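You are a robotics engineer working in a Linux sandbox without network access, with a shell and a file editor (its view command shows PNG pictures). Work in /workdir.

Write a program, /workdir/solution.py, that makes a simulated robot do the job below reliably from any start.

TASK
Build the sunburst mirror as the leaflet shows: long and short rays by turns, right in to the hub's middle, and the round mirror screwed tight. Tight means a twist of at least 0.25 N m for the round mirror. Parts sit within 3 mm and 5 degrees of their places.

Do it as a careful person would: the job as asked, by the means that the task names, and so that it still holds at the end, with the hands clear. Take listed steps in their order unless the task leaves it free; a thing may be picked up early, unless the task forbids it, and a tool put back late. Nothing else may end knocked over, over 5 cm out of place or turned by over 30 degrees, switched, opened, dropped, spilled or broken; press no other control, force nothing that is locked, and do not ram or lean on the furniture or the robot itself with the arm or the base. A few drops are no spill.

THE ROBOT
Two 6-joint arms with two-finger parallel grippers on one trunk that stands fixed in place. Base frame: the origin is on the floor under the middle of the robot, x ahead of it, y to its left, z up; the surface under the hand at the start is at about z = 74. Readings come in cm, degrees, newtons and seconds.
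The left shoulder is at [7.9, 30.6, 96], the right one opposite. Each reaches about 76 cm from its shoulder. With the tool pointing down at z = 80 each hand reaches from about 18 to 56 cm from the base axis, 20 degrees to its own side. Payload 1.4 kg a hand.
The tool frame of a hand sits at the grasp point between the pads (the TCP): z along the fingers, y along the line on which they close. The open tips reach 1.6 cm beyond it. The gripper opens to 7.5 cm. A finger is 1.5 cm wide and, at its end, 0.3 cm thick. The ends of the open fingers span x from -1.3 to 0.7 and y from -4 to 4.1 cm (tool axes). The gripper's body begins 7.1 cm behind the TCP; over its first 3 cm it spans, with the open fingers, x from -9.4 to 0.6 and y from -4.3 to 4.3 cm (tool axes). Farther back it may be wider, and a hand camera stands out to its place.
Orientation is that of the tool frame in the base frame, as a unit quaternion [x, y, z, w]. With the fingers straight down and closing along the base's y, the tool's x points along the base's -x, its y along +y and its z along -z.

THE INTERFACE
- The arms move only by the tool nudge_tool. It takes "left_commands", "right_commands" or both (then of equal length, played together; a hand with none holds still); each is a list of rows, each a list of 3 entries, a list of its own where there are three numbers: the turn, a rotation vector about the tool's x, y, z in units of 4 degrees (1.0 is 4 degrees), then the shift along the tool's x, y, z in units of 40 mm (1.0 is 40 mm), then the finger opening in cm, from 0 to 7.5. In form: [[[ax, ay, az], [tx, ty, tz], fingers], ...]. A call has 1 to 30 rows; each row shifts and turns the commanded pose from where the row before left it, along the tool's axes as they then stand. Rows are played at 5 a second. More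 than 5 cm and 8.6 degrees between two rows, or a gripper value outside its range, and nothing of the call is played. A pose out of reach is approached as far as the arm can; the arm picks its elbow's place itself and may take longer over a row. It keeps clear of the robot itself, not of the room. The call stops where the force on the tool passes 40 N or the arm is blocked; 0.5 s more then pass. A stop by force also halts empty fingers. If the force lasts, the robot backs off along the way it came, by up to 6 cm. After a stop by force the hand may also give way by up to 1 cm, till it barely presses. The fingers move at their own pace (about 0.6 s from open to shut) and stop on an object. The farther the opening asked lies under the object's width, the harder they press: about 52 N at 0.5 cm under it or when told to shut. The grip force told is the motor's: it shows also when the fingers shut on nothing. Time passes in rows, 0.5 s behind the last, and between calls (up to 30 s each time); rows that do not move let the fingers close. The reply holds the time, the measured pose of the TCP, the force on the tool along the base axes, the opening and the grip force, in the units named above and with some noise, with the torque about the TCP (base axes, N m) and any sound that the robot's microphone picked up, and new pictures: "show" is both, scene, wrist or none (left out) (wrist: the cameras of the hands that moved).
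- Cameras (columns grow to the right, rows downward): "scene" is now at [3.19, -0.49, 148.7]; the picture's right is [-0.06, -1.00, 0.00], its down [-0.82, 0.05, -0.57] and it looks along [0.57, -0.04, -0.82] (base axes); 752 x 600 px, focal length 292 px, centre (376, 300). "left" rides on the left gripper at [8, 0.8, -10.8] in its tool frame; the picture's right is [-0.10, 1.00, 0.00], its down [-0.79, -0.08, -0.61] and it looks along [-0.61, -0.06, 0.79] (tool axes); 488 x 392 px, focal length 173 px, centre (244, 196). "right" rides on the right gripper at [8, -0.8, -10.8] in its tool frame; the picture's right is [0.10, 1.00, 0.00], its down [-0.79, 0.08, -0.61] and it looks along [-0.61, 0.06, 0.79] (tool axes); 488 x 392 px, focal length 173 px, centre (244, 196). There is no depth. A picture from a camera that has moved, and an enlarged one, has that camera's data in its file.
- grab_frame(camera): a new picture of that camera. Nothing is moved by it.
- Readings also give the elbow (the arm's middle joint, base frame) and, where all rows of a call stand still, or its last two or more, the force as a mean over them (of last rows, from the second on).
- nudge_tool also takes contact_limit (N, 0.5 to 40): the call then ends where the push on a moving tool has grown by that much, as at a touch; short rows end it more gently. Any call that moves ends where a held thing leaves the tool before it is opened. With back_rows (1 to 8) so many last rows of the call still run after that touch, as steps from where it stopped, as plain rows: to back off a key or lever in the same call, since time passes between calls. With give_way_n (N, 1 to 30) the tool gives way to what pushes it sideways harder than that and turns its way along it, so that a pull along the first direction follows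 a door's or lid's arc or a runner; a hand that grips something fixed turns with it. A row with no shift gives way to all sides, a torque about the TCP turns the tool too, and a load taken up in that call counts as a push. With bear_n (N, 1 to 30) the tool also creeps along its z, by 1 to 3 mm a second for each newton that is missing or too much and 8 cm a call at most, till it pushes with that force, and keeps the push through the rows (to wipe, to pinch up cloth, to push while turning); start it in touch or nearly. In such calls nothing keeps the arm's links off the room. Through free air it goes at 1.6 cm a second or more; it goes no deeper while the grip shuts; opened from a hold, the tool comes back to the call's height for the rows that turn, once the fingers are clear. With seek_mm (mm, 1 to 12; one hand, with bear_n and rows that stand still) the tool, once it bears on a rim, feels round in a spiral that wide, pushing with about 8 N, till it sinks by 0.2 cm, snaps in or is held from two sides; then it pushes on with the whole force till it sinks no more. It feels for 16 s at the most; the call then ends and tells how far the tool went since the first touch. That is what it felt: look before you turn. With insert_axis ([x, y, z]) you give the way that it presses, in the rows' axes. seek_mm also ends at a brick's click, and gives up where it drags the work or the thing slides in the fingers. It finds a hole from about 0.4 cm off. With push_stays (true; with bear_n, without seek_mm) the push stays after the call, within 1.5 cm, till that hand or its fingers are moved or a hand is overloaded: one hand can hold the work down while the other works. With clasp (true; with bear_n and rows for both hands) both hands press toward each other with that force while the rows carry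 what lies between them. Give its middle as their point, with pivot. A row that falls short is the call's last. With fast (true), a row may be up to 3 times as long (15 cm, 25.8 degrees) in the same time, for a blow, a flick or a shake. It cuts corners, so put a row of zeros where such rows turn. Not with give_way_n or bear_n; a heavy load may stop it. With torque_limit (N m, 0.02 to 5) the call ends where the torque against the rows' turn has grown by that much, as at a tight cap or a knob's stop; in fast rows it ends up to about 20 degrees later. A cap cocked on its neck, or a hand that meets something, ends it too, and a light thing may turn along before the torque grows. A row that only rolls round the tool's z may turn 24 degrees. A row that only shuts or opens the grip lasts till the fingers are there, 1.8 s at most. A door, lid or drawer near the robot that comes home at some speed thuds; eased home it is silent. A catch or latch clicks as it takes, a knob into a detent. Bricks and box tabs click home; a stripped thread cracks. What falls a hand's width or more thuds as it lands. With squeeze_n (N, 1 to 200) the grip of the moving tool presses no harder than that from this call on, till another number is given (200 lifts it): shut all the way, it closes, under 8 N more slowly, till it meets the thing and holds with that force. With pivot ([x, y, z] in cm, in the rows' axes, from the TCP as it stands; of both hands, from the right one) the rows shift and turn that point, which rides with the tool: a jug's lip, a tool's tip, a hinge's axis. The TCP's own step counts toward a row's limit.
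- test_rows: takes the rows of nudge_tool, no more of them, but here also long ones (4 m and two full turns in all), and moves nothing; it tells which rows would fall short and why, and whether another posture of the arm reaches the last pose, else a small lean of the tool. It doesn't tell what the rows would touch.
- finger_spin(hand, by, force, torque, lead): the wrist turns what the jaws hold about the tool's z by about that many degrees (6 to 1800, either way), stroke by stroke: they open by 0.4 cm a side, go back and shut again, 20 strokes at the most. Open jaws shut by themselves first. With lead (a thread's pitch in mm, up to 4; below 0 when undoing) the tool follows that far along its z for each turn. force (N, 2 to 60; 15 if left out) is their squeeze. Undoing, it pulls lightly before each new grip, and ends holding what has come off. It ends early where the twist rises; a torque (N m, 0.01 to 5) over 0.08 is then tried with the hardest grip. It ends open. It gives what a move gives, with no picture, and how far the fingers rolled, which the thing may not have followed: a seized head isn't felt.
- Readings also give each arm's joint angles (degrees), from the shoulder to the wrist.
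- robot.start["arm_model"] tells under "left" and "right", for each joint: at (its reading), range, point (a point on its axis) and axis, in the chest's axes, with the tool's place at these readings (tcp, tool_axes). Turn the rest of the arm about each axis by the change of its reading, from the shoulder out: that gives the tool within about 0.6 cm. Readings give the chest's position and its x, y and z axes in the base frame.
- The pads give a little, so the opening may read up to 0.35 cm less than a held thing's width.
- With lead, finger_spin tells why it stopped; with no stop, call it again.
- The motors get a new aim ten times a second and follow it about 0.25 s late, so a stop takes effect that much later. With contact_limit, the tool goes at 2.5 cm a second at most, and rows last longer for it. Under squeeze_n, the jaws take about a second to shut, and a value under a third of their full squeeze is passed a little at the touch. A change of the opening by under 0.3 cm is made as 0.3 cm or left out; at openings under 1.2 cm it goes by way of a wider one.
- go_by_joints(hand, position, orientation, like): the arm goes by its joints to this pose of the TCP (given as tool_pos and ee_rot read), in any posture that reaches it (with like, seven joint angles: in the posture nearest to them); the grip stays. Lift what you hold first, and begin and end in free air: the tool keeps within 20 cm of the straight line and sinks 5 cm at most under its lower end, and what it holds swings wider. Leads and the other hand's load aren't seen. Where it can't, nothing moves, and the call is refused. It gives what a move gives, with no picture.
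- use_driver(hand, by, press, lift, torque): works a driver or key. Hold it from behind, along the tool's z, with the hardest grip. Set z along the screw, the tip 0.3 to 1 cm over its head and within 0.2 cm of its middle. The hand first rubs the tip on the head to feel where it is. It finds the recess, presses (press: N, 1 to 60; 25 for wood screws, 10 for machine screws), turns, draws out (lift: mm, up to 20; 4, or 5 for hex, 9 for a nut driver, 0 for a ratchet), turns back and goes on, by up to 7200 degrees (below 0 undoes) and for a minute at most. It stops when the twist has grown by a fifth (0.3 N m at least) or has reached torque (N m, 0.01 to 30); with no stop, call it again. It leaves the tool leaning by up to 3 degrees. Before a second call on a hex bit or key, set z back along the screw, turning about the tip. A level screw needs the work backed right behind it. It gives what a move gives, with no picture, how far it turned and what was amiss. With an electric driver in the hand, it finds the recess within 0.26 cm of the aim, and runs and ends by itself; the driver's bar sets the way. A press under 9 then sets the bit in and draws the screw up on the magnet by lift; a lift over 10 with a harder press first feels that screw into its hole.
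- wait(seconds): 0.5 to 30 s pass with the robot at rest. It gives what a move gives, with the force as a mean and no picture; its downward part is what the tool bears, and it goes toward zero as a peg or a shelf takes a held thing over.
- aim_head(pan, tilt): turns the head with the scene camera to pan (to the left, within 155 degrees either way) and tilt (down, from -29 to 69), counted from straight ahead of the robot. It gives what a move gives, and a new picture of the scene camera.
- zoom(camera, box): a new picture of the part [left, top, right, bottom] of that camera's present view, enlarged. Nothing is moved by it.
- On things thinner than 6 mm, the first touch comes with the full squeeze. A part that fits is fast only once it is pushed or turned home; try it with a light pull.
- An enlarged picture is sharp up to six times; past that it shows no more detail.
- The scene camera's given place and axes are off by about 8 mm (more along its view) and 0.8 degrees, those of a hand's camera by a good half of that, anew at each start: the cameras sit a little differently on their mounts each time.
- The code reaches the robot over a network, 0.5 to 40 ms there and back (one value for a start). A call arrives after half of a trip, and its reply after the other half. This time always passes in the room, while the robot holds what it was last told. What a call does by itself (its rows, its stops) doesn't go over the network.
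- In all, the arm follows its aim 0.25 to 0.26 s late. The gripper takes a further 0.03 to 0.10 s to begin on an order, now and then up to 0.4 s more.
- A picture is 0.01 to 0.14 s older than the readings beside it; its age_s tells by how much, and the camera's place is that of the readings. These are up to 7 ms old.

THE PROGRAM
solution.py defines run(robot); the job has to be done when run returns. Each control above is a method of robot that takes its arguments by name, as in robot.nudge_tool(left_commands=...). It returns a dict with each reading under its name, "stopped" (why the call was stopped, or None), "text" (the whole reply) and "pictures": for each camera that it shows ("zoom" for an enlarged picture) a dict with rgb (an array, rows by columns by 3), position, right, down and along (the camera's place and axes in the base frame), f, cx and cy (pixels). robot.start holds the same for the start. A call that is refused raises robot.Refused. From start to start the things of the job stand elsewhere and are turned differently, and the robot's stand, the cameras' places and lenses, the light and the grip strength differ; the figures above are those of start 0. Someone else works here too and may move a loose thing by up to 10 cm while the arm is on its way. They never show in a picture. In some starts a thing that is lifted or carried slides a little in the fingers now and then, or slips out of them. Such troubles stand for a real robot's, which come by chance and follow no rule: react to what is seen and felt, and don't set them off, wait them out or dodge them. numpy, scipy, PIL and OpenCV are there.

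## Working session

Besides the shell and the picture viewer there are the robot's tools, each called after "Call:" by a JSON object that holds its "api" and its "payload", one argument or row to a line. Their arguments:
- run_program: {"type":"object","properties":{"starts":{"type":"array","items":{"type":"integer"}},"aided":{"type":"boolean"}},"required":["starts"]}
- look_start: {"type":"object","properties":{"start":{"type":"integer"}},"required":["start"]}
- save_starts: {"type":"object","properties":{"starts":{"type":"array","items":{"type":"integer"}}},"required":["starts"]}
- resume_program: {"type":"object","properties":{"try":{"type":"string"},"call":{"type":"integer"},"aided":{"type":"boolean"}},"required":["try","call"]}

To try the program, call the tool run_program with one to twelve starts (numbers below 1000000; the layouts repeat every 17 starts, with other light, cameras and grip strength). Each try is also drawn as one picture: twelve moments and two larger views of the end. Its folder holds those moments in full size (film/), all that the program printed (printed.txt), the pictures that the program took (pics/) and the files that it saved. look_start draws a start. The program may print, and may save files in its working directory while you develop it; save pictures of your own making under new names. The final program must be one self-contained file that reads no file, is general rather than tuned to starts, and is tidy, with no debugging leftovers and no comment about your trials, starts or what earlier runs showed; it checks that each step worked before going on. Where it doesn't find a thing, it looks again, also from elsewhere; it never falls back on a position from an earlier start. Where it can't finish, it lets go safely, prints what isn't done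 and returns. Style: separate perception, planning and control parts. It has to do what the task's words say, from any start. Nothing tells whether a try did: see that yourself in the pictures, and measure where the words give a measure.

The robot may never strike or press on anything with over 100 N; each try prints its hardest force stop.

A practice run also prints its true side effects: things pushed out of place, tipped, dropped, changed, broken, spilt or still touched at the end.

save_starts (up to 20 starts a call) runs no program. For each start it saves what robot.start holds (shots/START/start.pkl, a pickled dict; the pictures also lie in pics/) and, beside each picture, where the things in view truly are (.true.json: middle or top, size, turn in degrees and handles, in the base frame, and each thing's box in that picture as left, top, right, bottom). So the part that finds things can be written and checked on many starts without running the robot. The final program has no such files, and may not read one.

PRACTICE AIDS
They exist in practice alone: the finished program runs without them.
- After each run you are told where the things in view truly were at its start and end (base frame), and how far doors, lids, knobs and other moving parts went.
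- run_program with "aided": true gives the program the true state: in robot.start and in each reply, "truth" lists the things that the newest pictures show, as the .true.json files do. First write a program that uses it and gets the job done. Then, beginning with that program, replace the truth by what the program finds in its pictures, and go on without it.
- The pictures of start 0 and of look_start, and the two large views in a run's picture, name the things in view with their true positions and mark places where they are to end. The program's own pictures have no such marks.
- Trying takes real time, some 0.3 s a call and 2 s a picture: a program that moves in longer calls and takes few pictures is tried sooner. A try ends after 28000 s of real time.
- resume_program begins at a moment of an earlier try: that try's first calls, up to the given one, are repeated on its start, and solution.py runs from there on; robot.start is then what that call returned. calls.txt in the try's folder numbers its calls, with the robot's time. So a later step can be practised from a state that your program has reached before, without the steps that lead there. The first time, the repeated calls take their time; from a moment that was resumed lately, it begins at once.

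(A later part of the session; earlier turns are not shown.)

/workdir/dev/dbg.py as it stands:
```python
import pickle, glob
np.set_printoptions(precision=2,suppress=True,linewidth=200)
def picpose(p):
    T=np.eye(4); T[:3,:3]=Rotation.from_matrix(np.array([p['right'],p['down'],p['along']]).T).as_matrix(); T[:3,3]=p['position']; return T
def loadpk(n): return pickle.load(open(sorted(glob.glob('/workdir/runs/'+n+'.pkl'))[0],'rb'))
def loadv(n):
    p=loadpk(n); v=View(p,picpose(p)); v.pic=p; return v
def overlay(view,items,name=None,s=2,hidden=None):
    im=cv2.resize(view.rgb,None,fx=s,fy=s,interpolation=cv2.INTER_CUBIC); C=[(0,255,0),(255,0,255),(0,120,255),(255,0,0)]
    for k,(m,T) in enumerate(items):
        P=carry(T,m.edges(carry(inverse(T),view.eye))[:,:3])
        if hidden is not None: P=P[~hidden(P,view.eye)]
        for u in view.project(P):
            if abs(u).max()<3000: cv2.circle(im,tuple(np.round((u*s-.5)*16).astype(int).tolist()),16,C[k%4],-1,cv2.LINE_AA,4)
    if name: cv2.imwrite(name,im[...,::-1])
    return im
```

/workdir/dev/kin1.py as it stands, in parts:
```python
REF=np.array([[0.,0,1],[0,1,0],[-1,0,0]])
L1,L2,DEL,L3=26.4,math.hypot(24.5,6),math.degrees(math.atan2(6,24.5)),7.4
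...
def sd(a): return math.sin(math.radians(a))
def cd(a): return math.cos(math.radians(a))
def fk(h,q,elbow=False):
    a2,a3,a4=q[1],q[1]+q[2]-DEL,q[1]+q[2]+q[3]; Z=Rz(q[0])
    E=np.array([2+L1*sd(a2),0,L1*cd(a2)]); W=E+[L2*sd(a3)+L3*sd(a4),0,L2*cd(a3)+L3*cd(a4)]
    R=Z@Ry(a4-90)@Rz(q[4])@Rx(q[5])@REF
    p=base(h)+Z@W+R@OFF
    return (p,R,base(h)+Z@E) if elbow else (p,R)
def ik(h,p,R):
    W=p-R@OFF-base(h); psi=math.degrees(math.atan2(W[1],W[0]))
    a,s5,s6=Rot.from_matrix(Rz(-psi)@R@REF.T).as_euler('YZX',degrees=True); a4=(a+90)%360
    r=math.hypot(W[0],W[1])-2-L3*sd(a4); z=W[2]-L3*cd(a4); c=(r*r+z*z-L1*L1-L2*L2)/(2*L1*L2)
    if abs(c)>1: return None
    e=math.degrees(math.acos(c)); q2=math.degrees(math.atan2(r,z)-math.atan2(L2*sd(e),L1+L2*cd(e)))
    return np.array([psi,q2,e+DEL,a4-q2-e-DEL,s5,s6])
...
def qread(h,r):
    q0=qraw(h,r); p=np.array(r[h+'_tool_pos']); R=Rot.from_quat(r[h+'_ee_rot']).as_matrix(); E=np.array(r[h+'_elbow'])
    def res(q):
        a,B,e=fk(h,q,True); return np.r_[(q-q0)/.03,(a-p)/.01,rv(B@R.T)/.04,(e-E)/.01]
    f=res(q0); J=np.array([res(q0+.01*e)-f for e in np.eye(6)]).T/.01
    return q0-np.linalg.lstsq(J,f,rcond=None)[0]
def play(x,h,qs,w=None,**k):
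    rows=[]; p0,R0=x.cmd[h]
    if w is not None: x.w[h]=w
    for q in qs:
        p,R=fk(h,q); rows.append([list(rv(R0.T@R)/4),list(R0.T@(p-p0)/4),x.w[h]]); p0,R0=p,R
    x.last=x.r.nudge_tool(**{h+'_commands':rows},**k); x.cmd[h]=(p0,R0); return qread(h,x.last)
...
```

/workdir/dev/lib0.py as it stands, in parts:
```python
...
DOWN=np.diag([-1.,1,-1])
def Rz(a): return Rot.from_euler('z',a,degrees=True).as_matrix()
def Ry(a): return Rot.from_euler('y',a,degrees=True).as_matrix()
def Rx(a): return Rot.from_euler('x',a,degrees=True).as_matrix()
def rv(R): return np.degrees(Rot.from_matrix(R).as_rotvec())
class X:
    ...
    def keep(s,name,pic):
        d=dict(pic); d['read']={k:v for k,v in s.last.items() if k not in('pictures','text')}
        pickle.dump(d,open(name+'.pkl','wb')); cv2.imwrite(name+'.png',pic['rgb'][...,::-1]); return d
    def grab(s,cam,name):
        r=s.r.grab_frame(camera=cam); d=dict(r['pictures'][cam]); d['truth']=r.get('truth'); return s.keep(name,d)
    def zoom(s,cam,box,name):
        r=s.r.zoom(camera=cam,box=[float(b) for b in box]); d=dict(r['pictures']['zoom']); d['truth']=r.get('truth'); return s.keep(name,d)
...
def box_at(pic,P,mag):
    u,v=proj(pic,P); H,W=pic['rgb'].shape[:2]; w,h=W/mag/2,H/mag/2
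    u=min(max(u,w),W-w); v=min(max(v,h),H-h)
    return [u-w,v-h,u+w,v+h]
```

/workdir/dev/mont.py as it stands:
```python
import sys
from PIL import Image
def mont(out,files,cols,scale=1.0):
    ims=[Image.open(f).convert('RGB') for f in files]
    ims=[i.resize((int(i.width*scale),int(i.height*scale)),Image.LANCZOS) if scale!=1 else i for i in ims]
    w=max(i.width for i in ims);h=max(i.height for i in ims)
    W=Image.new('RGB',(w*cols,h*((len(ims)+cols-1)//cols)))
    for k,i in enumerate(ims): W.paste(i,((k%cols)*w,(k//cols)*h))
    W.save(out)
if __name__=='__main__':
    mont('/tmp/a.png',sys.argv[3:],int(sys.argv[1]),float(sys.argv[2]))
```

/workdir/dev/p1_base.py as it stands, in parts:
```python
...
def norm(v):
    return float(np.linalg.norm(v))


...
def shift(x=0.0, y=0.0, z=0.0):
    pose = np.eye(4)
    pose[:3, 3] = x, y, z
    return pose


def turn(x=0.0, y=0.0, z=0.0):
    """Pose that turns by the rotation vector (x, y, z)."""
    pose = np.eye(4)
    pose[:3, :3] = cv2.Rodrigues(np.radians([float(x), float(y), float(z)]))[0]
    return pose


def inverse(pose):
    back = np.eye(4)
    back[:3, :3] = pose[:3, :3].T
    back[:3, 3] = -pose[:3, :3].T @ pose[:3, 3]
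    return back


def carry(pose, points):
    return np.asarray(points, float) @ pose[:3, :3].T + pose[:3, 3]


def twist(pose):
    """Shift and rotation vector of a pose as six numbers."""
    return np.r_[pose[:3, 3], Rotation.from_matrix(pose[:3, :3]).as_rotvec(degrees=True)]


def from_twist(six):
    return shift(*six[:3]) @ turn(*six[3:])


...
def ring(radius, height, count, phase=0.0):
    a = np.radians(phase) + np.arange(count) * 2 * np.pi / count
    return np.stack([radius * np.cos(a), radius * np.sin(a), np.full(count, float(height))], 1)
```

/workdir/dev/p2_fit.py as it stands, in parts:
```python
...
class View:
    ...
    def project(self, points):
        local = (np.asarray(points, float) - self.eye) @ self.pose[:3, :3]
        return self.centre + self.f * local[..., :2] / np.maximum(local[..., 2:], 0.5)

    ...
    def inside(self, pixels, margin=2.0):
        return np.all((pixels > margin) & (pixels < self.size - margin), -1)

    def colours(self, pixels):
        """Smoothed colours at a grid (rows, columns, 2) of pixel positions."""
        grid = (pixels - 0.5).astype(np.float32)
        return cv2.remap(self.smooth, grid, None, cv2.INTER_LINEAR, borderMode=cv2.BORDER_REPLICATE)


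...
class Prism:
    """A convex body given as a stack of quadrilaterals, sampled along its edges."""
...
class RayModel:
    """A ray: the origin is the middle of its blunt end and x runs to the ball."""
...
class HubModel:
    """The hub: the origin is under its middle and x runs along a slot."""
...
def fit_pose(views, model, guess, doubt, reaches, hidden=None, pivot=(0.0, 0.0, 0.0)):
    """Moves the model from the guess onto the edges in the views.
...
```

View /tmp/a.png

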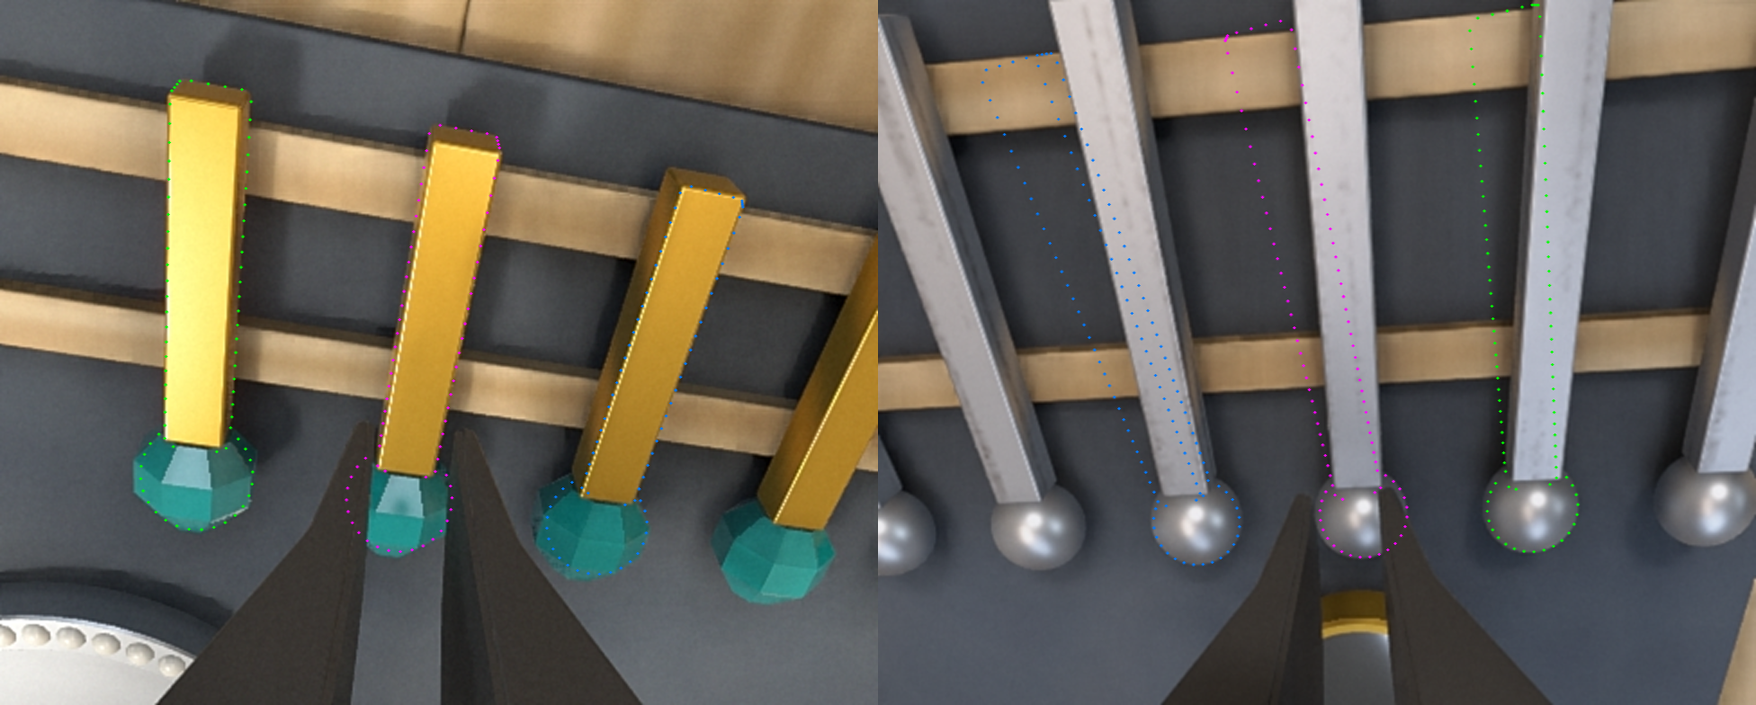

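```bash
cd /workdir/dev; cat > t2.py <<'EOF'
for f in ('p1_base','p2_fit','dbg'): exec(open(f'/workdir/dev/{f}.py').read())
def mk(kind,hw,hh,bl,br):
    m=RayModel(kind); m.bar_length=bl; sq=np.array([[0,-hw,-hh],[0,hw,-hh],[0,hw,hh],[0,-hw,hh]]); m.bar=Prism([sq,sq+[bl,0,0]],.3); return m
R=[.5,.4,.3,.2,.1,.06,.06]
def multi(vs,m,g):
    return max((fit_pose(vs,m,g@shift(m.length-1.2)@turn(z=a)@shift(1.2-m.length+dx,dy),[1,1,1,3,3,4],R,pivot=(5,0,0)) for a in(-4,0,4,8,12) for dy in(-.6,0,.6) for dx in (-.7,0,.7)),key=lambda f:f.count)
sets={'long':([loadv('005*/gz0'),loadv('005*/gz1'),loadv('005*/g')],[shift(x,y,76)@turn(z=77)@shift(-6.1) for x,y in((28.3,27.4),(32.6,26.4),(36.8,25.4),(41,24.4))]),
 'short':([loadv('005*/dz0'),loadv('005*/dz1'),loadv('005*/d')],[shift(x,-27,76)@turn(z=-90) for x in(31.6,36,40.3)])}
for k,(kind,(vs,gs)) in enumerate(sets.items()):
    L=RAY_LENGTH[kind]; G=[multi(vs,mk(kind,.55,.55,L-2.2,1.2),g).pose for g in gs]
    for hw,hh in((.5,.5),(.52,.52),(.55,.55),(.57,.57),(.6,.6),(.55,.5),(.55,.6),(.6,.5)):
        m=mk(kind,hw,hh,L-2.2,1.2); F=[fit_pose(vs,m,g,[1,1,1,3,3,4],R[2:],pivot=(5,0,0)) for g in G]
        P=np.array([carry(f.pose,[L/2,0,0]) for f in F])
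        print(kind,hw,hh,[round(f.support,2) for f in F],np.linalg.norm(np.diff(P,axis=0),axis=1),P[:,2])
        if hw==.55 and hh==.55: overlay(vs[0],[(m,f.pose) for f in F],f'/tmp/o{k}.png'); overlay(vs[1],[(m,f.pose) for f in F],f'/tmp/o{k+2}.png')
EOF
python3 t2.py && python3 mont.py 2 .8 /tmp/o[0-3].png
```

```text
long 0.5 0.5 [0.63, 0.75, 0.83, 0.77] [4.1  4.8  4.65] [76.7  74.98 75.78 75.07]
long 0.52 0.52 [0.79, 0.76, 0.82, 0.63] [4.18 4.83 4.29] [76.9  74.86 75.66 75.79]
long 0.55 0.55 [0.86, 0.77, 0.82, 0.65] [4.2  4.87 4.38] [76.48 74.72 75.52 75.37]
long 0.57 0.57 [0.82, 0.77, 0.84, 0.77] [4.21 4.87 4.36] [76.35 74.68 75.45 75.3 ]
long 0.6 0.6 [0.77, 0.72, 0.81, 0.77] [4.22 4.58 4.4 ] [76.   75.23 75.37 75.17]
long 0.55 0.5 [0.9, 0.77, 0.82, 0.63] [4.2  4.86 4.36] [76.63 74.74 75.53 75.43]
long 0.55 0.6 [0.84, 0.76, 0.82, 0.68] [4.2  4.86 4.34] [76.39 74.72 75.48 75.37]
long 0.6 0.5 [0.77, 0.69, 0.81, 0.75] [4.2  4.71 4.37] [76.22 74.97 75.39 75.26]
short 0.5 0.5 [0.82, 0.75, 0.72] [4.48 4.05] [75.86 76.18 76.93]
short 0.52 0.52 [0.85, 0.74, 0.72] [4.54 4.14] [75.74 75.7  76.55]
short 0.55 0.55 [0.82, 0.75, 0.74] [4.49 4.21] [75.89 75.8  76.06]
short 0.57 0.57 [0.86, 0.78, 0.81] [4.57 4.24] [75.53 75.68 75.9 ]
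short 0.6 0.6 [0.86, 0.8, 0.82] [4.6  4.35] [75.55 75.32 75.45]
short 0.55 0.5 [0.89, 0.76, 0.78] [4.55 4.16] [75.71 75.66 76.3 ]
short 0.55 0.6 [0.82, 0.76, 0.76] [4.51 4.22] [75.77 75.79 76.  ]
short 0.6 0.5 [0.86, 0.87, 0.8] [4.66 4.31] [75.22 75.43 75.66]
```

View /tmp/a.png

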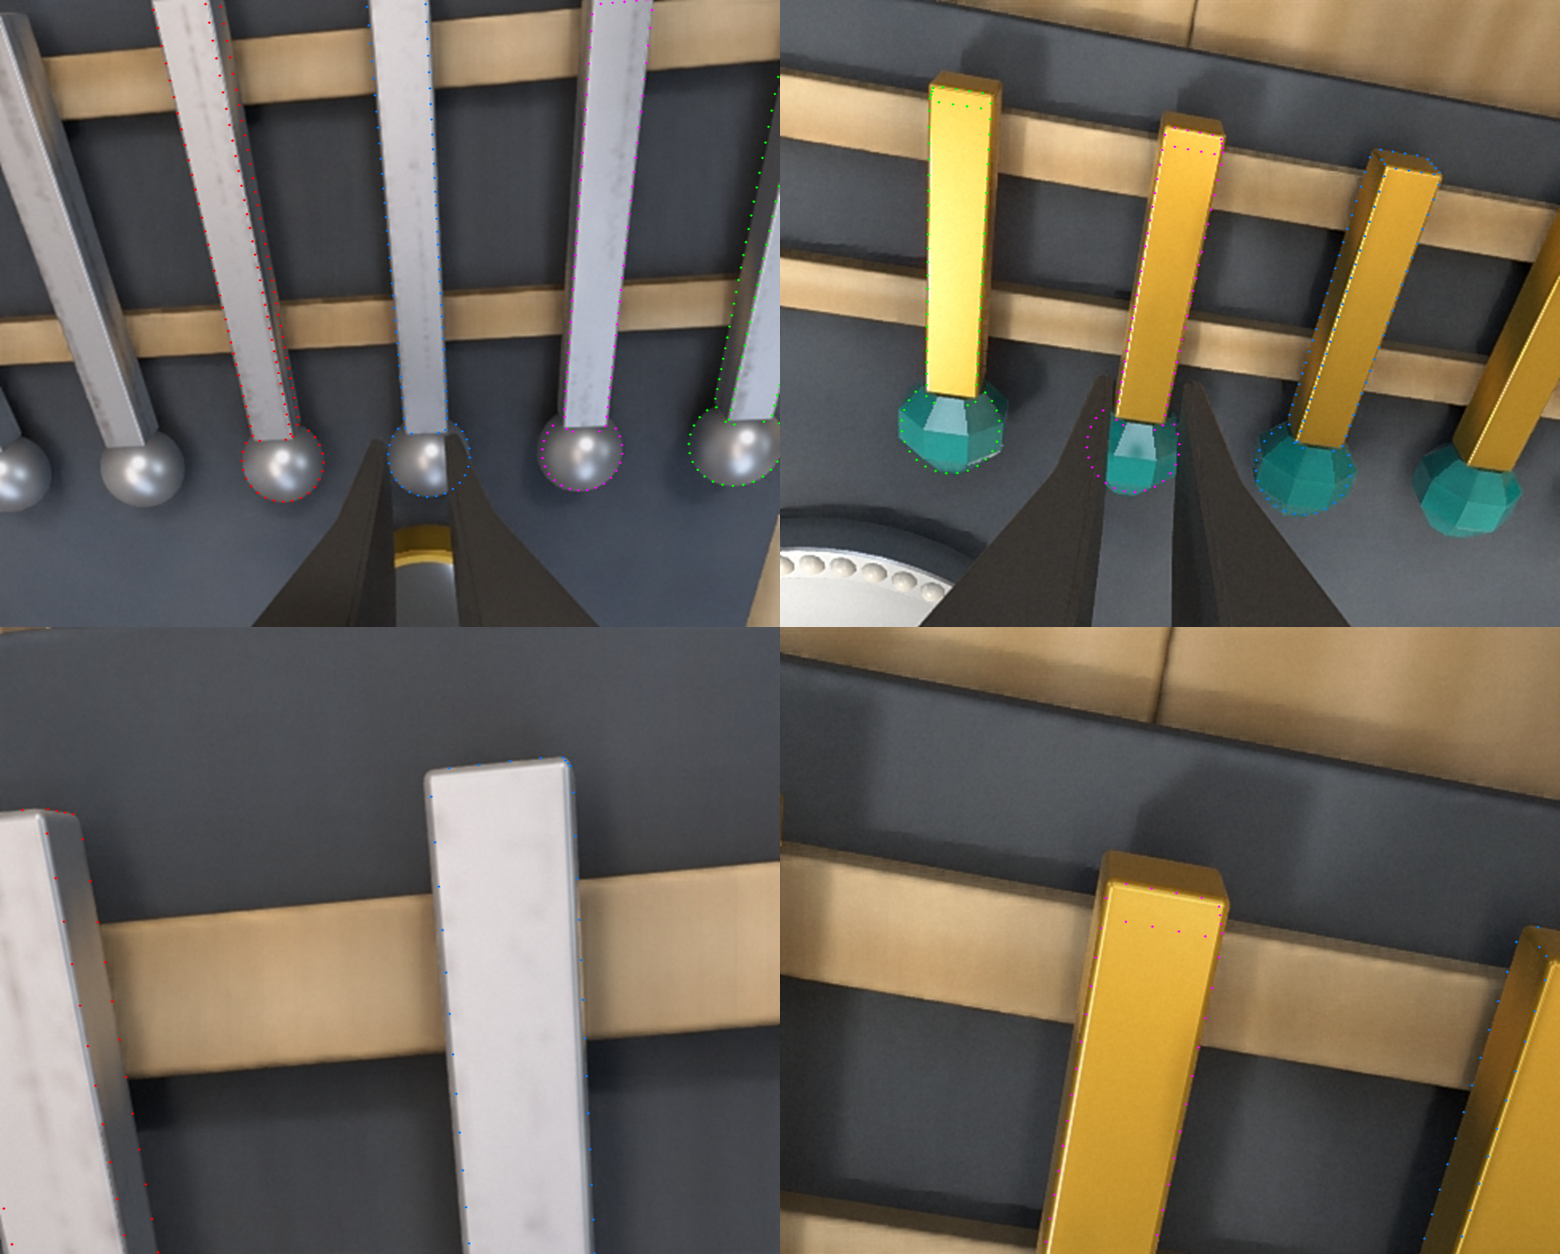

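```bash
cd /workdir; cat > dev/e5.py <<'EOF'
def jmove(x,h,q1,w=None,hold=1):
    q0=ik(h,*x.cmd[h]); n=2
    while True:
        qs=[q0+(q1-q0)*(k+1)/n for k in range(n)]; F=[fk(h,q) for q in [q0]+qs]
        if all(np.linalg.norm(a[0]-b[0])<4 and np.linalg.norm(rv(a[1].T@b[1]))<8 for a,b in zip(F,F[1:])): break
        n+=1
    qs+=[q1]*hold
    for i in range(0,len(qs),30): play(x,h,qs[i:i+30],w)
def okq(q): return q is not None and -80<q[1]<110 and 22<q[2]<170 and abs(q[3])<85 and abs(q[4])<80 and abs(q[5])<112
def run(robot):
    x=X(robot); rng=np.random.default_rng(1)
    pk={h:ik(h,np.array([14,s*57,100.]),Rz(s*75)@DOWN) for h,s in(('left',1),('right',-1))}
    for h in pk: jmove(x,h,pk[h])
    x.last=robot.aim_head(pan=0,tilt=58)
    d=dict(x.last['pictures']['scene']); d['truth']=x.last.get('truth'); x.keep('s',d)
    hub=np.array([t['centre'] for t in d['truth'] if 'hub' in t['name']][0])
    for k,y in enumerate((34,0,-34)): x.zoom('scene',box_at(d,[42,y,75],d['f'] and 752/(d['f']*80/82)*1.0),f'st{k}')
    x.zoom('scene',box_at(d,hub,5),'s_hub')
    for h in pk:
        n=0
        for it in range(3000):
            R=Rz(rng.uniform(-170,170))@Rx(rng.normal(0,8))@Ry(rng.normal(0,8))@DOWN
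            p=hub+R@[-rng.uniform(8,11),rng.uniform(-3,3),-rng.uniform(6,13)]; q=ik(h,p,R)
            if not okq(q) or p[2]<81 or p[0]>hub[0]+6: continue
            if n==0: q2=q.copy(); q2[1]-=15; q2[2]-=5; q2[3]=min(q2[3]+20,85); jmove(x,h,q2)
            jmove(x,h,q,w=7.5 if n<1 else 2.0)
            if n<2:
                x.last=robot.wait(seconds=.5); pp=x.grab(h,f'{h}_f{n}'); x.zoom(h,[164,130,324,258.5],f'{h}_fz{n}')
            else: pp=x.grab(h,f'{h}_h{n}')
            n+=1
            if n==(26 if LONG else 8): break
        if n:
            q2=q if okq(q) else ik(h,*x.cmd[h]); q2=q2.copy(); q2[1]-=15; q2[2]-=5; q2[3]=min(q2[3]+20,85); jmove(x,h,q2); jmove(x,h,pk[h])
LONG=True
EOF
cat dev/lib0.py dev/kin1.py dev/e5.py > solution.py
```

```text
(no output)
```

Call:
{"api": "run_program", "payload": {
  "starts": [17,18,19,27],
  "aided": true
}}

```text
start 17: the program ran to its end; ended at 216 s after 127 calls; force stops 0; side effects: none; picture: runs/009_start17/film.png
truly, at the start (base frame, cm): slotted hub middle [42.0, -12.9, 75.6], turned 119.0 degrees; long ray middle [28.3, 27.4, 76.0], turned 77.0 degrees; short ray middle [23.0, -28.4, 75.0], turned 88.0 degrees; long ray middle [32.6, 26.4, 76.0], turned 77.0 degrees; short ray middle [31.6, -31.4, 76.0], turned -90.0 degrees; long ray middle [36.8, 25.4, 76.0], turned 77.0 degrees; short ray middle [36.0, -31.4, 76.0], turned -90.0 degrees; long ray middle [41.0, 24.4, 76.0], turned 77.0 degrees; short ray middle [40.3, -31.4, 76.0], turned -90.0 degrees; long ray middle [45.3, 23.5, 76.0], turned 77.0 degrees; short ray middle [44.7, -31.4, 76.0], turned -90.0 degrees; long ray middle [49.5, 22.5, 76.0], turned 77.0 degrees; short ray middle [49.0, -31.4, 76.0],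 turned -90.0 degrees; long ray middle [53.7, 21.5, 76.0], turned 77.0 degrees; short ray middle [53.4, -31.4, 76.0], turned -90.0 degrees; pearl rimmed plate middle [28.7, -45.8, 75.5], turned 2.0 degrees
truly, at the end (base frame, cm): slotted hub middle [42.0, -12.9, 75.6], turned 119.0 degrees; long ray middle [28.3, 27.4, 76.0], turned 77.0 degrees; short ray middle [23.0, -28.4, 75.0], turned 88.0 degrees; long ray middle [32.6, 26.4, 76.0], turned 77.0 degrees; short ray middle [31.6, -31.4, 76.0], turned -90.0 degrees; long ray middle [36.8, 25.4, 76.0], turned 77.0 degrees; short ray middle [36.0, -31.4, 76.0], turned -90.0 degrees; long ray middle [41.0, 24.4, 76.0], turned 77.0 degrees; short ray middle [40.3, -31.4, 76.0], turned -90.0 degrees; long ray middle [45.3, 23.5, 76.0], turned 77.0 degrees; short ray middle [44.7, -31.4, 76.0], turned -90.0 degrees; long ray middle [49.5, 22.5, 76.0], turned 77.0 degrees; short ray middle [49.0, -31.4, 76.0], turned -90.0 degrees; long ray middle [53.7, 21.5, 76.0], turned 77.0 degrees; short ray middle [53.4, -31.4, 76.0], turned -90.0 degrees; pearl rimmed plate middle [28.7, -45.8, 75.5], turned 2.0 degrees

start 18: the program ran to its end; ended at 209 s after 126 calls; force stops 0; side effects: none; picture: runs/009_start18/film.png
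truly, at the start (base frame, cm): slotted hub middle [39.7, 8.7, 75.6], turned 61.0 degrees; long ray middle [26.8, 33.7, 76.0], turned 86.0 degrees; short ray middle [26.4, -21.3, 76.0], turned -92.0 degrees; long ray middle [31.2, 33.4, 76.0], turned 86.0 degrees; short ray middle [31.1, -16.5, 75.8], turned 96.0 degrees; long ray middle [35.5, 33.0, 76.0], turned 86.0 degrees; short ray middle [35.1, -21.6, 76.0], turned -92.0 degrees; long ray middle [39.9, 32.7, 76.0], turned 86.0 degrees; short ray middle [39.5, -21.7, 76.0], turned -92.0 degrees; long ray middle [44.2, 32.4, 76.0], turned 86.0 degrees; short ray middle [43.8, -21.9, 76.0], turned -92.0 degrees; long ray middle [48.5, 32.1, 76.0], turned 86.0 degrees; short ray middle [48.2, -22.0, 76.0], turned -92.0 degrees; long ray middle [53.7, 35.1, 75.9], turned -90.0 degrees; short ray middle [52.5, -22.2, 76.0], turned -92.0 degrees; pearl rimmed plate middle [36.4, -36.0, 75.5], turned -92.0 degrees
truly, at the end (base frame, cm): slotted hub middle [39.7, 8.7, 75.6], turned 61.0 degrees; long ray middle [26.8, 33.7, 76.0], turned 86.0 degrees; short ray middle [26.4, -21.3, 76.0], turned -92.0 degrees; long ray middle [31.2, 33.4, 76.0], turned 86.0 degrees; short ray middle [31.1, -16.5, 75.8], turned 96.0 degrees; long ray middle [35.5, 33.0, 76.0], turned 86.0 degrees; short ray middle [35.1, -21.6, 76.0], turned -92.0 degrees; long ray middle [39.9, 32.7, 76.0], turned 86.0 degrees; short ray middle [39.5, -21.7, 76.0], turned -92.0 degrees; long ray middle [44.2, 32.4, 76.0], turned 86.0 degrees; short ray middle [43.8, -21.9, 76.0], turned -92.0 degrees; long ray middle [48.5, 32.1, 76.0], turned 86.0 degrees; short ray middle [48.2, -22.0, 76.0], turned -92.0 degrees; long ray middle [53.7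, 35.1, 75.9], turned -90.0 degrees; short ray middle [52.5, -22.2, 76.0], turned -92.0 degrees; pearl rimmed plate middle [36.4, -36.0, 75.5], turned -92.0 degrees

start 19: the program ran to its end; ended at 221 s after 128 calls; force stops 0; side effects: none; picture: runs/009_start19/film.png
truly, at the start (base frame, cm): slotted hub middle [32.3, -6.3, 75.6], turned 31.0 degrees; long ray middle [21.3, 29.0, 75.8], turned -85.0 degrees; short ray middle [20.8, -26.7, 76.0], turned -92.0 degrees; long ray middle [25.9, 25.1, 76.0], turned 95.0 degrees; short ray middle [25.1, -26.9, 76.0], turned -92.0 degrees; long ray middle [30.2, 25.4, 76.0], turned 95.0 degrees; short ray middle [29.5, -27.0, 76.0], turned -92.0 degrees; long ray middle [34.6, 25.8, 76.0], turned 95.0 degrees; short ray middle [33.8, -27.2, 76.0], turned -92.0 degrees; long ray middle [38.9, 26.2, 76.0], turned 95.0 degrees; short ray middle [38.2, -27.3, 76.0], turned -92.0 degrees; long ray middle [43.2, 26.6, 76.0], turned 95.0 degrees; short ray middle [42.5, -27.5, 76.0], turned -92.0 degrees; long ray middle [54.0, 26.5, 74.9], turned 87.0 degrees; short ray middle [59.8, -28.7, 75.0], turned 48.0 degrees; pearl rimmed plate middle [33.9, -41.9, 75.5], turned -2.0 degrees
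truly, at the end (base frame, cm): slotted hub middle [32.3, -6.3, 75.6], turned 31.0 degrees; long ray middle [21.3, 29.0, 75.8], turned -85.0 degrees; short ray middle [20.8, -26.7, 76.0], turned -92.0 degrees; long ray middle [25.9, 25.1, 76.0], turned 95.0 degrees; short ray middle [25.1, -26.9, 76.0], turned -92.0 degrees; long ray middle [30.2, 25.4, 76.0], turned 95.0 degrees; short ray middle [29.5, -27.0, 76.0], turned -92.0 degrees; long ray middle [34.6, 25.8, 76.0], turned 95.0 degrees; short ray middle [33.8, -27.2, 76.0], turned -92.0 degrees; long ray middle [38.9, 26.2, 76.0], turned 95.0 degrees; short ray middle [38.2, -27.3, 76.0], turned -92.0 degrees; long ray middle [43.2, 26.6, 76.0], turned 95.0 degrees; short ray middle [42.5, -27.5, 76.0], turned -92.0 degrees; long ray middle [54.0, 26.5, 74.9], turned 87.0 degrees; short ray middle [59.8, -28.7, 75.0], turned 48.0 degrees; pearl rimmed plate middle [33.9, -41.9, 75.5], turned -2.0 degrees

start 27: the program ran to its end; ended at 204 s after 126 calls; force stops 0; side effects: none; picture: runs/009_start27/film.png
truly, at the start (base frame, cm): slotted hub middle [34.6, 9.5, 75.6], turned -177.0 degrees; long ray middle [22.5, 36.3, 76.0], turned 94.0 degrees; short ray middle [21.0, -6.3, 75.0], turned 31.0 degrees; long ray middle [26.9, 36.5, 76.0], turned 94.0 degrees; short ray middle [26.2, -17.2, 76.0], turned -89.0 degrees; long ray middle [31.2, 36.8, 76.0], turned 94.0 degrees; short ray middle [30.6, -17.1, 76.0], turned -89.0 degrees; long ray middle [35.6, 37.1, 76.0], turned 94.0 degrees; short ray middle [34.9, -17.0, 76.0], turned -89.0 degrees; long ray middle [39.9, 37.4, 76.0], turned 94.0 degrees; short ray middle [39.3, -16.9, 76.0], turned -89.0 degrees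; long ray middle [44.3, 37.6, 76.0], turned 94.0 degrees; short ray middle [43.6, -16.8, 76.0], turned -89.0 degrees; long ray middle [48.6, 37.9, 76.0], turned 94.0 degrees; short ray middle [48.0, -16.7, 76.0], turned -89.0 degrees; pearl rimmed plate middle [39.0, -30.5, 75.5], turned 94.0 degrees
truly, at the end (base frame, cm): slotted hub middle [34.6, 9.5, 75.6], turned -177.0 degrees; long ray middle [22.5, 36.3, 76.0], turned 94.0 degrees; short ray middle [21.0, -6.3, 75.0], turned 31.0 degrees; long ray middle [26.9, 36.5, 76.0], turned 94.0 degrees; short ray middle [26.2, -17.2, 76.0], turned -89.0 degrees; long ray middle [31.2, 36.8, 76.0], turned 94.0 degrees; short ray middle [30.6, -17.1, 76.0], turned -89.0 degrees; long ray middle [35.6, 37.1, 76.0], turned 94.0 degrees; short ray middle [34.9, -17.0, 76.0], turned -89.0 degrees; long ray middle [39.9, 37.4, 76.0], turned 94.0 degrees; short ray middle [39.3, -16.9, 76.0], turned -89.0 degrees; long ray middle [44.3, 37.6, 76.0], turned 94.0 degrees; short ray middle [43.6, -16.8, 76.0], turned -89.0 degrees; long ray middle [48.6, 37.9, 76.0], turned 94.0 degrees; short ray middle [48.0, -16.7, 76.0], turned -89.0 degrees; pearl rimmed plate middle [39.0, -30.5, 75.5], turned 94.0 degrees
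```

```bash
cd /workdir; ls runs
```

```text
002_start9
003_start9
004_start0
005_start0
006_start11
007_start11
008_start11
009_start17
009_start18
009_start19
009_start27
```

```bash
cd /workdir/dev; cat > t3.py <<'EOF'
for f in ('p1_base','p2_fit','dbg','lib0','kin1'): exec(open(f'/workdir/dev/{f}.py').read())
def toothness(v):
    im=cv2.GaussianBlur(v.rgb.astype(np.float32),(0,0),1.)+3; return np.log(im[...,0]*im[...,2]/im[...,1]**2)
def search(v,hub):
    T=np.clip(toothness(v),-.35,.15); lum=np.log(v.smooth.mean(2)+5); T=(T-.3*lum).astype(np.float32); best=(-9,); rr=np.array([4.9,5.6,6.3])
    o=np.array([[i,j,0] for i in np.arange(-3,3.1,.25) for j in np.arange(-3,3.1,.25)])
    for yaw in np.arange(-12,13,3):
        a=np.concatenate([ring(r,1.44,14,yaw+SLOT_STEP/2) for r in rr]); b=np.concatenate([ring(r,1.2,14,yaw) for r in rr])
        for dz in(-1,0,1):
            s=lambda P: cv2.remap(T,(v.project(carry(hub,o[:,None]+P+[0,0,dz]))-.5).astype(np.float32),None,cv2.INTER_LINEAR,borderMode=cv2.BORDER_REPLICATE)
            val=np.clip(s(a)-s(b),-.3,.3).mean(1); i=val.argmax()
            if val[i]>best[0]: best=(val[i],hub@shift(*o[i][:2],dz)@turn(z=yaw))
    return best[1]
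out={}
for s in(17,18,19,27):
    sc=loadpk(f'009_start{s}/s'); t=[t for t in sc['truth'] if 'hub' in t['name']][0]; hub=shift(*t['centre'][:2],74)@turn(z=t['yaw'])
    v=loadv(f'009_start{s}/s_hub'); f=fit_pose([v],HubModel(),search(v,hub),[1,1,1,4,4,4],[.4,.3,.2,.1,.06,.06]); print(s,'scene',twist(inverse(hub)@f.pose),round(f.support,2))
    for h in('left','right'):
        D=[]
        for n in sorted(glob.glob(f'../runs/009_start{s}/{h}_[hf][0-9]*.pkl')):
            v=loadv(n[8:-4]); f=fit_pose([v],HubModel(),search(v,hub),[1,1,1,4,4,4],[.4,.3,.2,.1,.06,.06,.06])
            r=v.pic['read']; q=qread(h,r); p,R=fk(h,q); T=np.eye(4); T[:3,:3]=R; T[:3,3]=p
            if f.support>.75 and f.count>120: D.append((q,inverse(v.pose)@f.pose,f.spread,inverse(T)@v.pose,twist(inverse(hub)@f.pose)))
        E=np.array([d[4] for d in D]); print(h,len(D),E.mean(0),E.std(0)); out[s,h]=(hub,D)
    print([twist(d[3]) for d in D[:2]],np.std([twist(d[3]) for d in D],0))
pickle.dump(out,open('/tmp/kd.pkl','wb'))
EOF
python3 t3.py
```

```text
17 scene [ 0.24  -0.227 -1.138 -0.063 -0.568  0.178] 0.93
left 19 [-0.479 -0.064  0.358 -1.221 -1.145 -2.467] [0.668 0.306 0.604 1.019 0.905 0.296]
right 23 [ 0.19   0.318 -0.393  0.567  1.313 -1.562] [0.77  0.595 0.41  1.087 1.056 0.274]
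[array([  7.957,  -0.684, -10.721, -30.621, -27.74 ,  80.968]), array([  7.831,  -0.811, -10.776, -30.601, -27.687,  81.011])] [0.05  0.066 0.025 0.084 0.067 0.067]
18 scene [ 0.311 -0.04  -0.04  -0.033  0.25  -0.289] 0.94
left 18 [-1.788 -0.927  0.346 -3.786  1.905 -2.142] [0.373 0.251 0.326 1.461 2.021 0.211]
right 20 [ 1.198  0.81   1.67  -0.279 -2.162  2.059] [0.281 0.26  0.161 1.315 0.692 0.255]
[array([  7.893,  -0.704, -10.867, -30.617, -27.686,  81.13 ]), array([  7.951,  -0.689, -10.892, -30.513, -27.672,  81.126])] [0.058 0.074 0.023 0.041 0.055 0.045]
19 scene [-0.562  0.509 -1.7    0.19   0.771 -0.351] 0.93
left 25 [-1.241 -1.164 -0.083 -2.258  0.002  0.008] [0.839 0.317 0.183 0.954 1.865 0.216]
right 21 [ 0.426  1.14  -0.123  1.368 -1.258  0.605] [0.287 0.574 0.271 1.094 0.83  0.241]
[array([  8.014,  -0.731, -10.897, -30.67 , -27.662,  81.044]), array([  7.912,  -0.744, -10.872, -30.581, -27.753,  80.991])] [0.057 0.045 0.018 0.05  0.065 0.059]
27 scene [-1.081 -0.367 -0.309 -0.183  0.734 -0.671] 0.96
left 14 [-0.099 -1.647 -0.271 -2.487 -2.842  0.048] [0.486 0.599 0.429 1.223 1.146 0.213]
right 19 [ 0.794  1.477  0.398  2.645 -3.054  5.11 ] [1.876 0.796 0.661 1.343 1.493 0.321]
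[array([  7.922,  -0.816, -10.914, -30.539, -27.64 ,  81.086]), array([  7.905,  -0.83 , -10.932, -30.543, -27.611,  81.116])] [0.051 0.069 0.021 0.064 0.057 0.07 ]
```

```bash
cd /workdir/dev; cat > t4.py <<'EOF'
for f in ('p1_base','p2_fit','dbg','lib0','kin1'): exec(open(f'/workdir/dev/{f}.py').read())
from scipy.optimize import least_squares
np.set_printoptions(precision=2,suppress=True,linewidth=200)
out=pickle.load(open('/tmp/kd.pkl','rb'))
def FK(h,q):
    p,R=fk(h,q); T=np.eye(4); T[:3,:3]=R; T[:3,3]=p; return T
def torque(h,q):
    Z=Rz(q[0]); a2,a3,a4=q[1],q[1]+q[2]-DEL,q[1]+q[2]+q[3]
    S=np.array([2.,0,0]); E=S+[L1*sd(a2),0,L1*cd(a2)]; J=E+[L2*sd(a3),0,L2*cd(a3)]; W=J+[L3*sd(a4),0,L3*cd(a4)]
    R4=Ry(a4-90); R=R4@Rz(q[4])@Rx(q[5])@REF; H=W+R@[1.5,0,7]
    ms=[(1.2,(S+E)/2,1),(1.0,(E+J)/2,2),(.45,J*.3+W*.7,3),(.35,W,4),(.8,H,5)]
    ax=[None,(S,[0,1,0]),(E,[0,1,0]),(J,[0,1,0]),(W,R4[:,2]),(W,R[:,2])]
    return np.array([0]+[sum(np.cross(c-ax[j][0],[0,0,-9.81*m])@ax[j][1] for m,c,k in ms if k>=j)/100 for j in range(1,6)])
if __name__=='__main__':
  for (s,h),(hub,D) in out.items():
    M=from_twist(np.mean([twist(d[3]) for d in D],0))
    if s==17: print(h,twist(M),M[:3,:3].T)
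    Q=[]
    for d in D:
        T=FK(h,d[0])@d[3]@inverse(M); Q.append(ik(h,T[:3,3],T[:3,:3]))
    TQ=np.array([torque(h,q) for q in Q])
    def res(z,mode,raw=False):
        R=[]; C=M@from_twist(z[6:12]); H=hub@shift(z[12],z[13])@turn(z=z[14])
        for q,tq,d in zip(Q,TQ,D):
            qq=q+z[:6]+(z[15:21]*tq if mode>0 else 0)+(z[21:27]*np.tanh(tq/.05) if mode>1 else 0)
            e=twist(inverse(FK(h,qq)@C@d[1])@H); R.append(e if raw else e/np.hypot(d[2],[.05,.05,.05,.1,.1,.1]))
        if raw: return np.array(R)
        return np.r_[np.ravel(R),z[:6]/2,z[6:9]/.3,z[9:12]/.4,z[12:15]/[.05,.05,.3],z[15:21]/[1,.3,.3,1,1,1],z[21:27]/.5]
    for mode in(0,1,2):
        r=least_squares(res,np.zeros(27),args=(mode,)); z=r.x
        print(s,h,mode,'cost',round(r.cost/len(D),1),'rms',res(z,mode,1).std(0),*(('off',z[:6],'cam',z[6:12],'k',z[16:21],'b',z[22:27]) if mode==2 else ()))
EOF
python3 t4.py
```

```text
left [  7.98   0.79 -10.76 -28.47 -31.35  91.67] [[-0.1   1.    0.  ]
 [-0.79 -0.08 -0.61]
 [-0.61 -0.06  0.79]]
17 left 0 cost 6.3 rms [0.07 0.1  0.09 0.69 0.53 0.21]
17 left 1 cost 5.9 rms [0.06 0.1  0.08 0.73 0.54 0.21]
17 left 2 cost 5.7 rms [0.06 0.1  0.08 0.74 0.54 0.2 ] off [ 0.77 -1.92  0.18 -1.51 -2.   -1.79] cam [ 0.03  0.26  0.5   0.38 -0.19 -0.25] k [0.09 0.37 0.04 1.21 0.03] b [-0.12  0.01  0.22 -0.44  0.22]
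right [  7.85  -0.79 -10.74 -30.61 -27.67  81.  ] [[ 0.1   1.   -0.  ]
 [-0.79  0.08 -0.61]
 [-0.61  0.06  0.79]]
17 right 0 cost 6.2 rms [0.07 0.07 0.07 0.96 0.91 0.26]
17 right 1 cost 5.9 rms [0.07 0.07 0.06 1.02 0.92 0.26]
17 right 2 cost 5.8 rms [0.07 0.07 0.06 1.01 0.92 0.25] off [-0.69 -0.77  1.56 -1.59  1.86 -2.33] cam [-0.06 -0.15 -1.4   0.17 -0.09 -0.14] k [ 0.06 -0.11  0.48 -0.2   0.  ] b [-0.05  0.1   0.01  0.1   0.14]
18 left 0 cost 18.6 rms [0.08 0.14 0.14 1.6  1.43 0.23]
18 left 1 cost 11.3 rms [0.06 0.1  0.14 1.4  1.26 0.22]
18 left 2 cost 10.1 rms [0.08 0.1  0.12 1.42 1.28 0.22] off [ 1.71  5.25  1.43  3.36  0.49 -0.45] cam [ 0.27  0.36 -0.02  0.05 -0.51 -0.54] k [-0.26 -0.79 -0.08 -2.22 -0.06] b [ 0.33  0.09  0.08 -0.51 -0.43]
18 right 0 cost 9.9 rms [0.11 0.14 0.11 1.13 0.68 0.22]
18 right 1 cost 8.2 rms [0.1  0.13 0.07 1.12 0.69 0.21]
18 right 2 cost 5.8 rms [0.07 0.1  0.07 1.09 0.62 0.18] off [-1.12  3.24  0.02  1.87  0.23  1.04] cam [-0.04 -0.29  0.65 -0.1   0.03  0.09] k [-0.13 -0.23 -0.24  0.29  0.05] b [ 0.2   0.    0.26 -0.63  0.38]
19 left 0 cost 7.2 rms [0.07 0.07 0.09 0.99 1.6  0.21]
19 left 1 cost 6.2 rms [0.07 0.06 0.08 1.02 1.56 0.22]
19 left 2 cost 6.1 rms [0.07 0.06 0.08 1.02 1.56 0.22] off [ 1.39  1.68  0.76  1.36 -0.27  0.93] cam [-0.26  0.02 -0.69  0.29 -0.11  0.08] k [-0.1  -0.14  0.7  -1.12  0.07] b [ 0.1   0.05 -0.03 -0.12 -0.02]
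19 right 0 cost 12.4 rms [0.15 0.08 0.09 0.9  0.66 0.25]
19 right 1 cost 8.6 rms [0.1  0.09 0.09 0.9  0.76 0.25]
19 right 2 cost 8.0 rms [0.1  0.09 0.08 0.93 0.74 0.25] off [-1.01  1.41  0.24  0.73 -0.51  0.46] cam [-0.03  0.1  -0.4   0.33  0.6   0.51] k [-0.13  0.01 -0.24 -1.14 -0.01] b [ 0.09  0.01  0.22 -0.12 -0.24]
27 left 0 cost 10.3 rms [0.09 0.1  0.15 1.2  1.23 0.26]
27 left 1 cost 6.1 rms [0.08 0.05 0.08 1.16 1.22 0.25]
27 left 2 cost 5.8 rms [0.07 0.05 0.08 1.15 1.23 0.24] off [-1.44 -3.5   2.5  -3.99  0.42 -1.05] cam [ 0.08  0.85 -0.01  0.78  0.33  0.17] k [ 0.26 -0.06  1.06  1.62 -0.03] b [-0.22  0.16 -0.09  0.33 -0.17]
27 right 0 cost 12.5 rms [0.12 0.09 0.14 1.22 0.6  0.28]
27 right 1 cost 9.0 rms [0.11 0.08 0.07 1.25 0.62 0.26]
27 right 2 cost 8.5 rms [0.1  0.08 0.07 1.2  0.67 0.25] off [ 1.03 -4.31  3.08 -5.45  0.63  5.57] cam [0.55 0.17 0.49 0.05 0.41 0.32] k [ 0.27  0.09 -0.23  1.03  0.11] b [-0.27  0.19  0.08  0.3   0.3 ]
```

```bash
cd /workdir
cd dev; cat > t5.py <<'EOF'
for f in ('p1_base','p2_fit','dbg'): exec(open(f'/workdir/dev/{f}.py').read())
for k,s in enumerate((17,27)):
    X,Y=np.meshgrid(np.arange(85,10,-.15),np.arange(65,-65,-.15),indexing='ij'); P=np.stack([X,Y,0*X+74.6],-1); im=0
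    for n in('s','st0','st2','st1'):
        v=loadv(f'009_start{s}/{n}'); u=v.project(P); im=np.where(v.inside(u)[...,None],v.colours(u),im)
    im=im.astype(np.uint8).copy()
    for x in range(20,85,10): cv2.putText(im,str(x),(0,int((85-x)/.15)),0,.4,(255,0,0)); im[int((85-x)/.15),::4]=(255,0,0)
    for y in range(-60,65,10): cv2.putText(im,str(y),(int((65-y)/.15),495),0,.4,(255,0,0)); im[::4,int((65-y)/.15)]=(255,0,0)
    cv2.imwrite(f'/tmp/o{k}.png',im[...,::-1])
EOF
python3 t5.py; python3 mont.py 2 1 /tmp/o0.png /tmp/o1.png; cp /tmp/a.png /tmp/b.png; python3 mont.py 4 .8 ../runs/009_start{17,27}/{left,right}_fz[01].png; python3 -c "
from PIL import Image
a=Image.open('/tmp/b.png');b=Image.open('/tmp/a.png');W=Image.new('RGB',(a.width,a.height+b.height));W.paste(a,(0,0));W.paste(b,(0,a.height));W.save('/tmp/a.png')"
```

```text
(no output)
```

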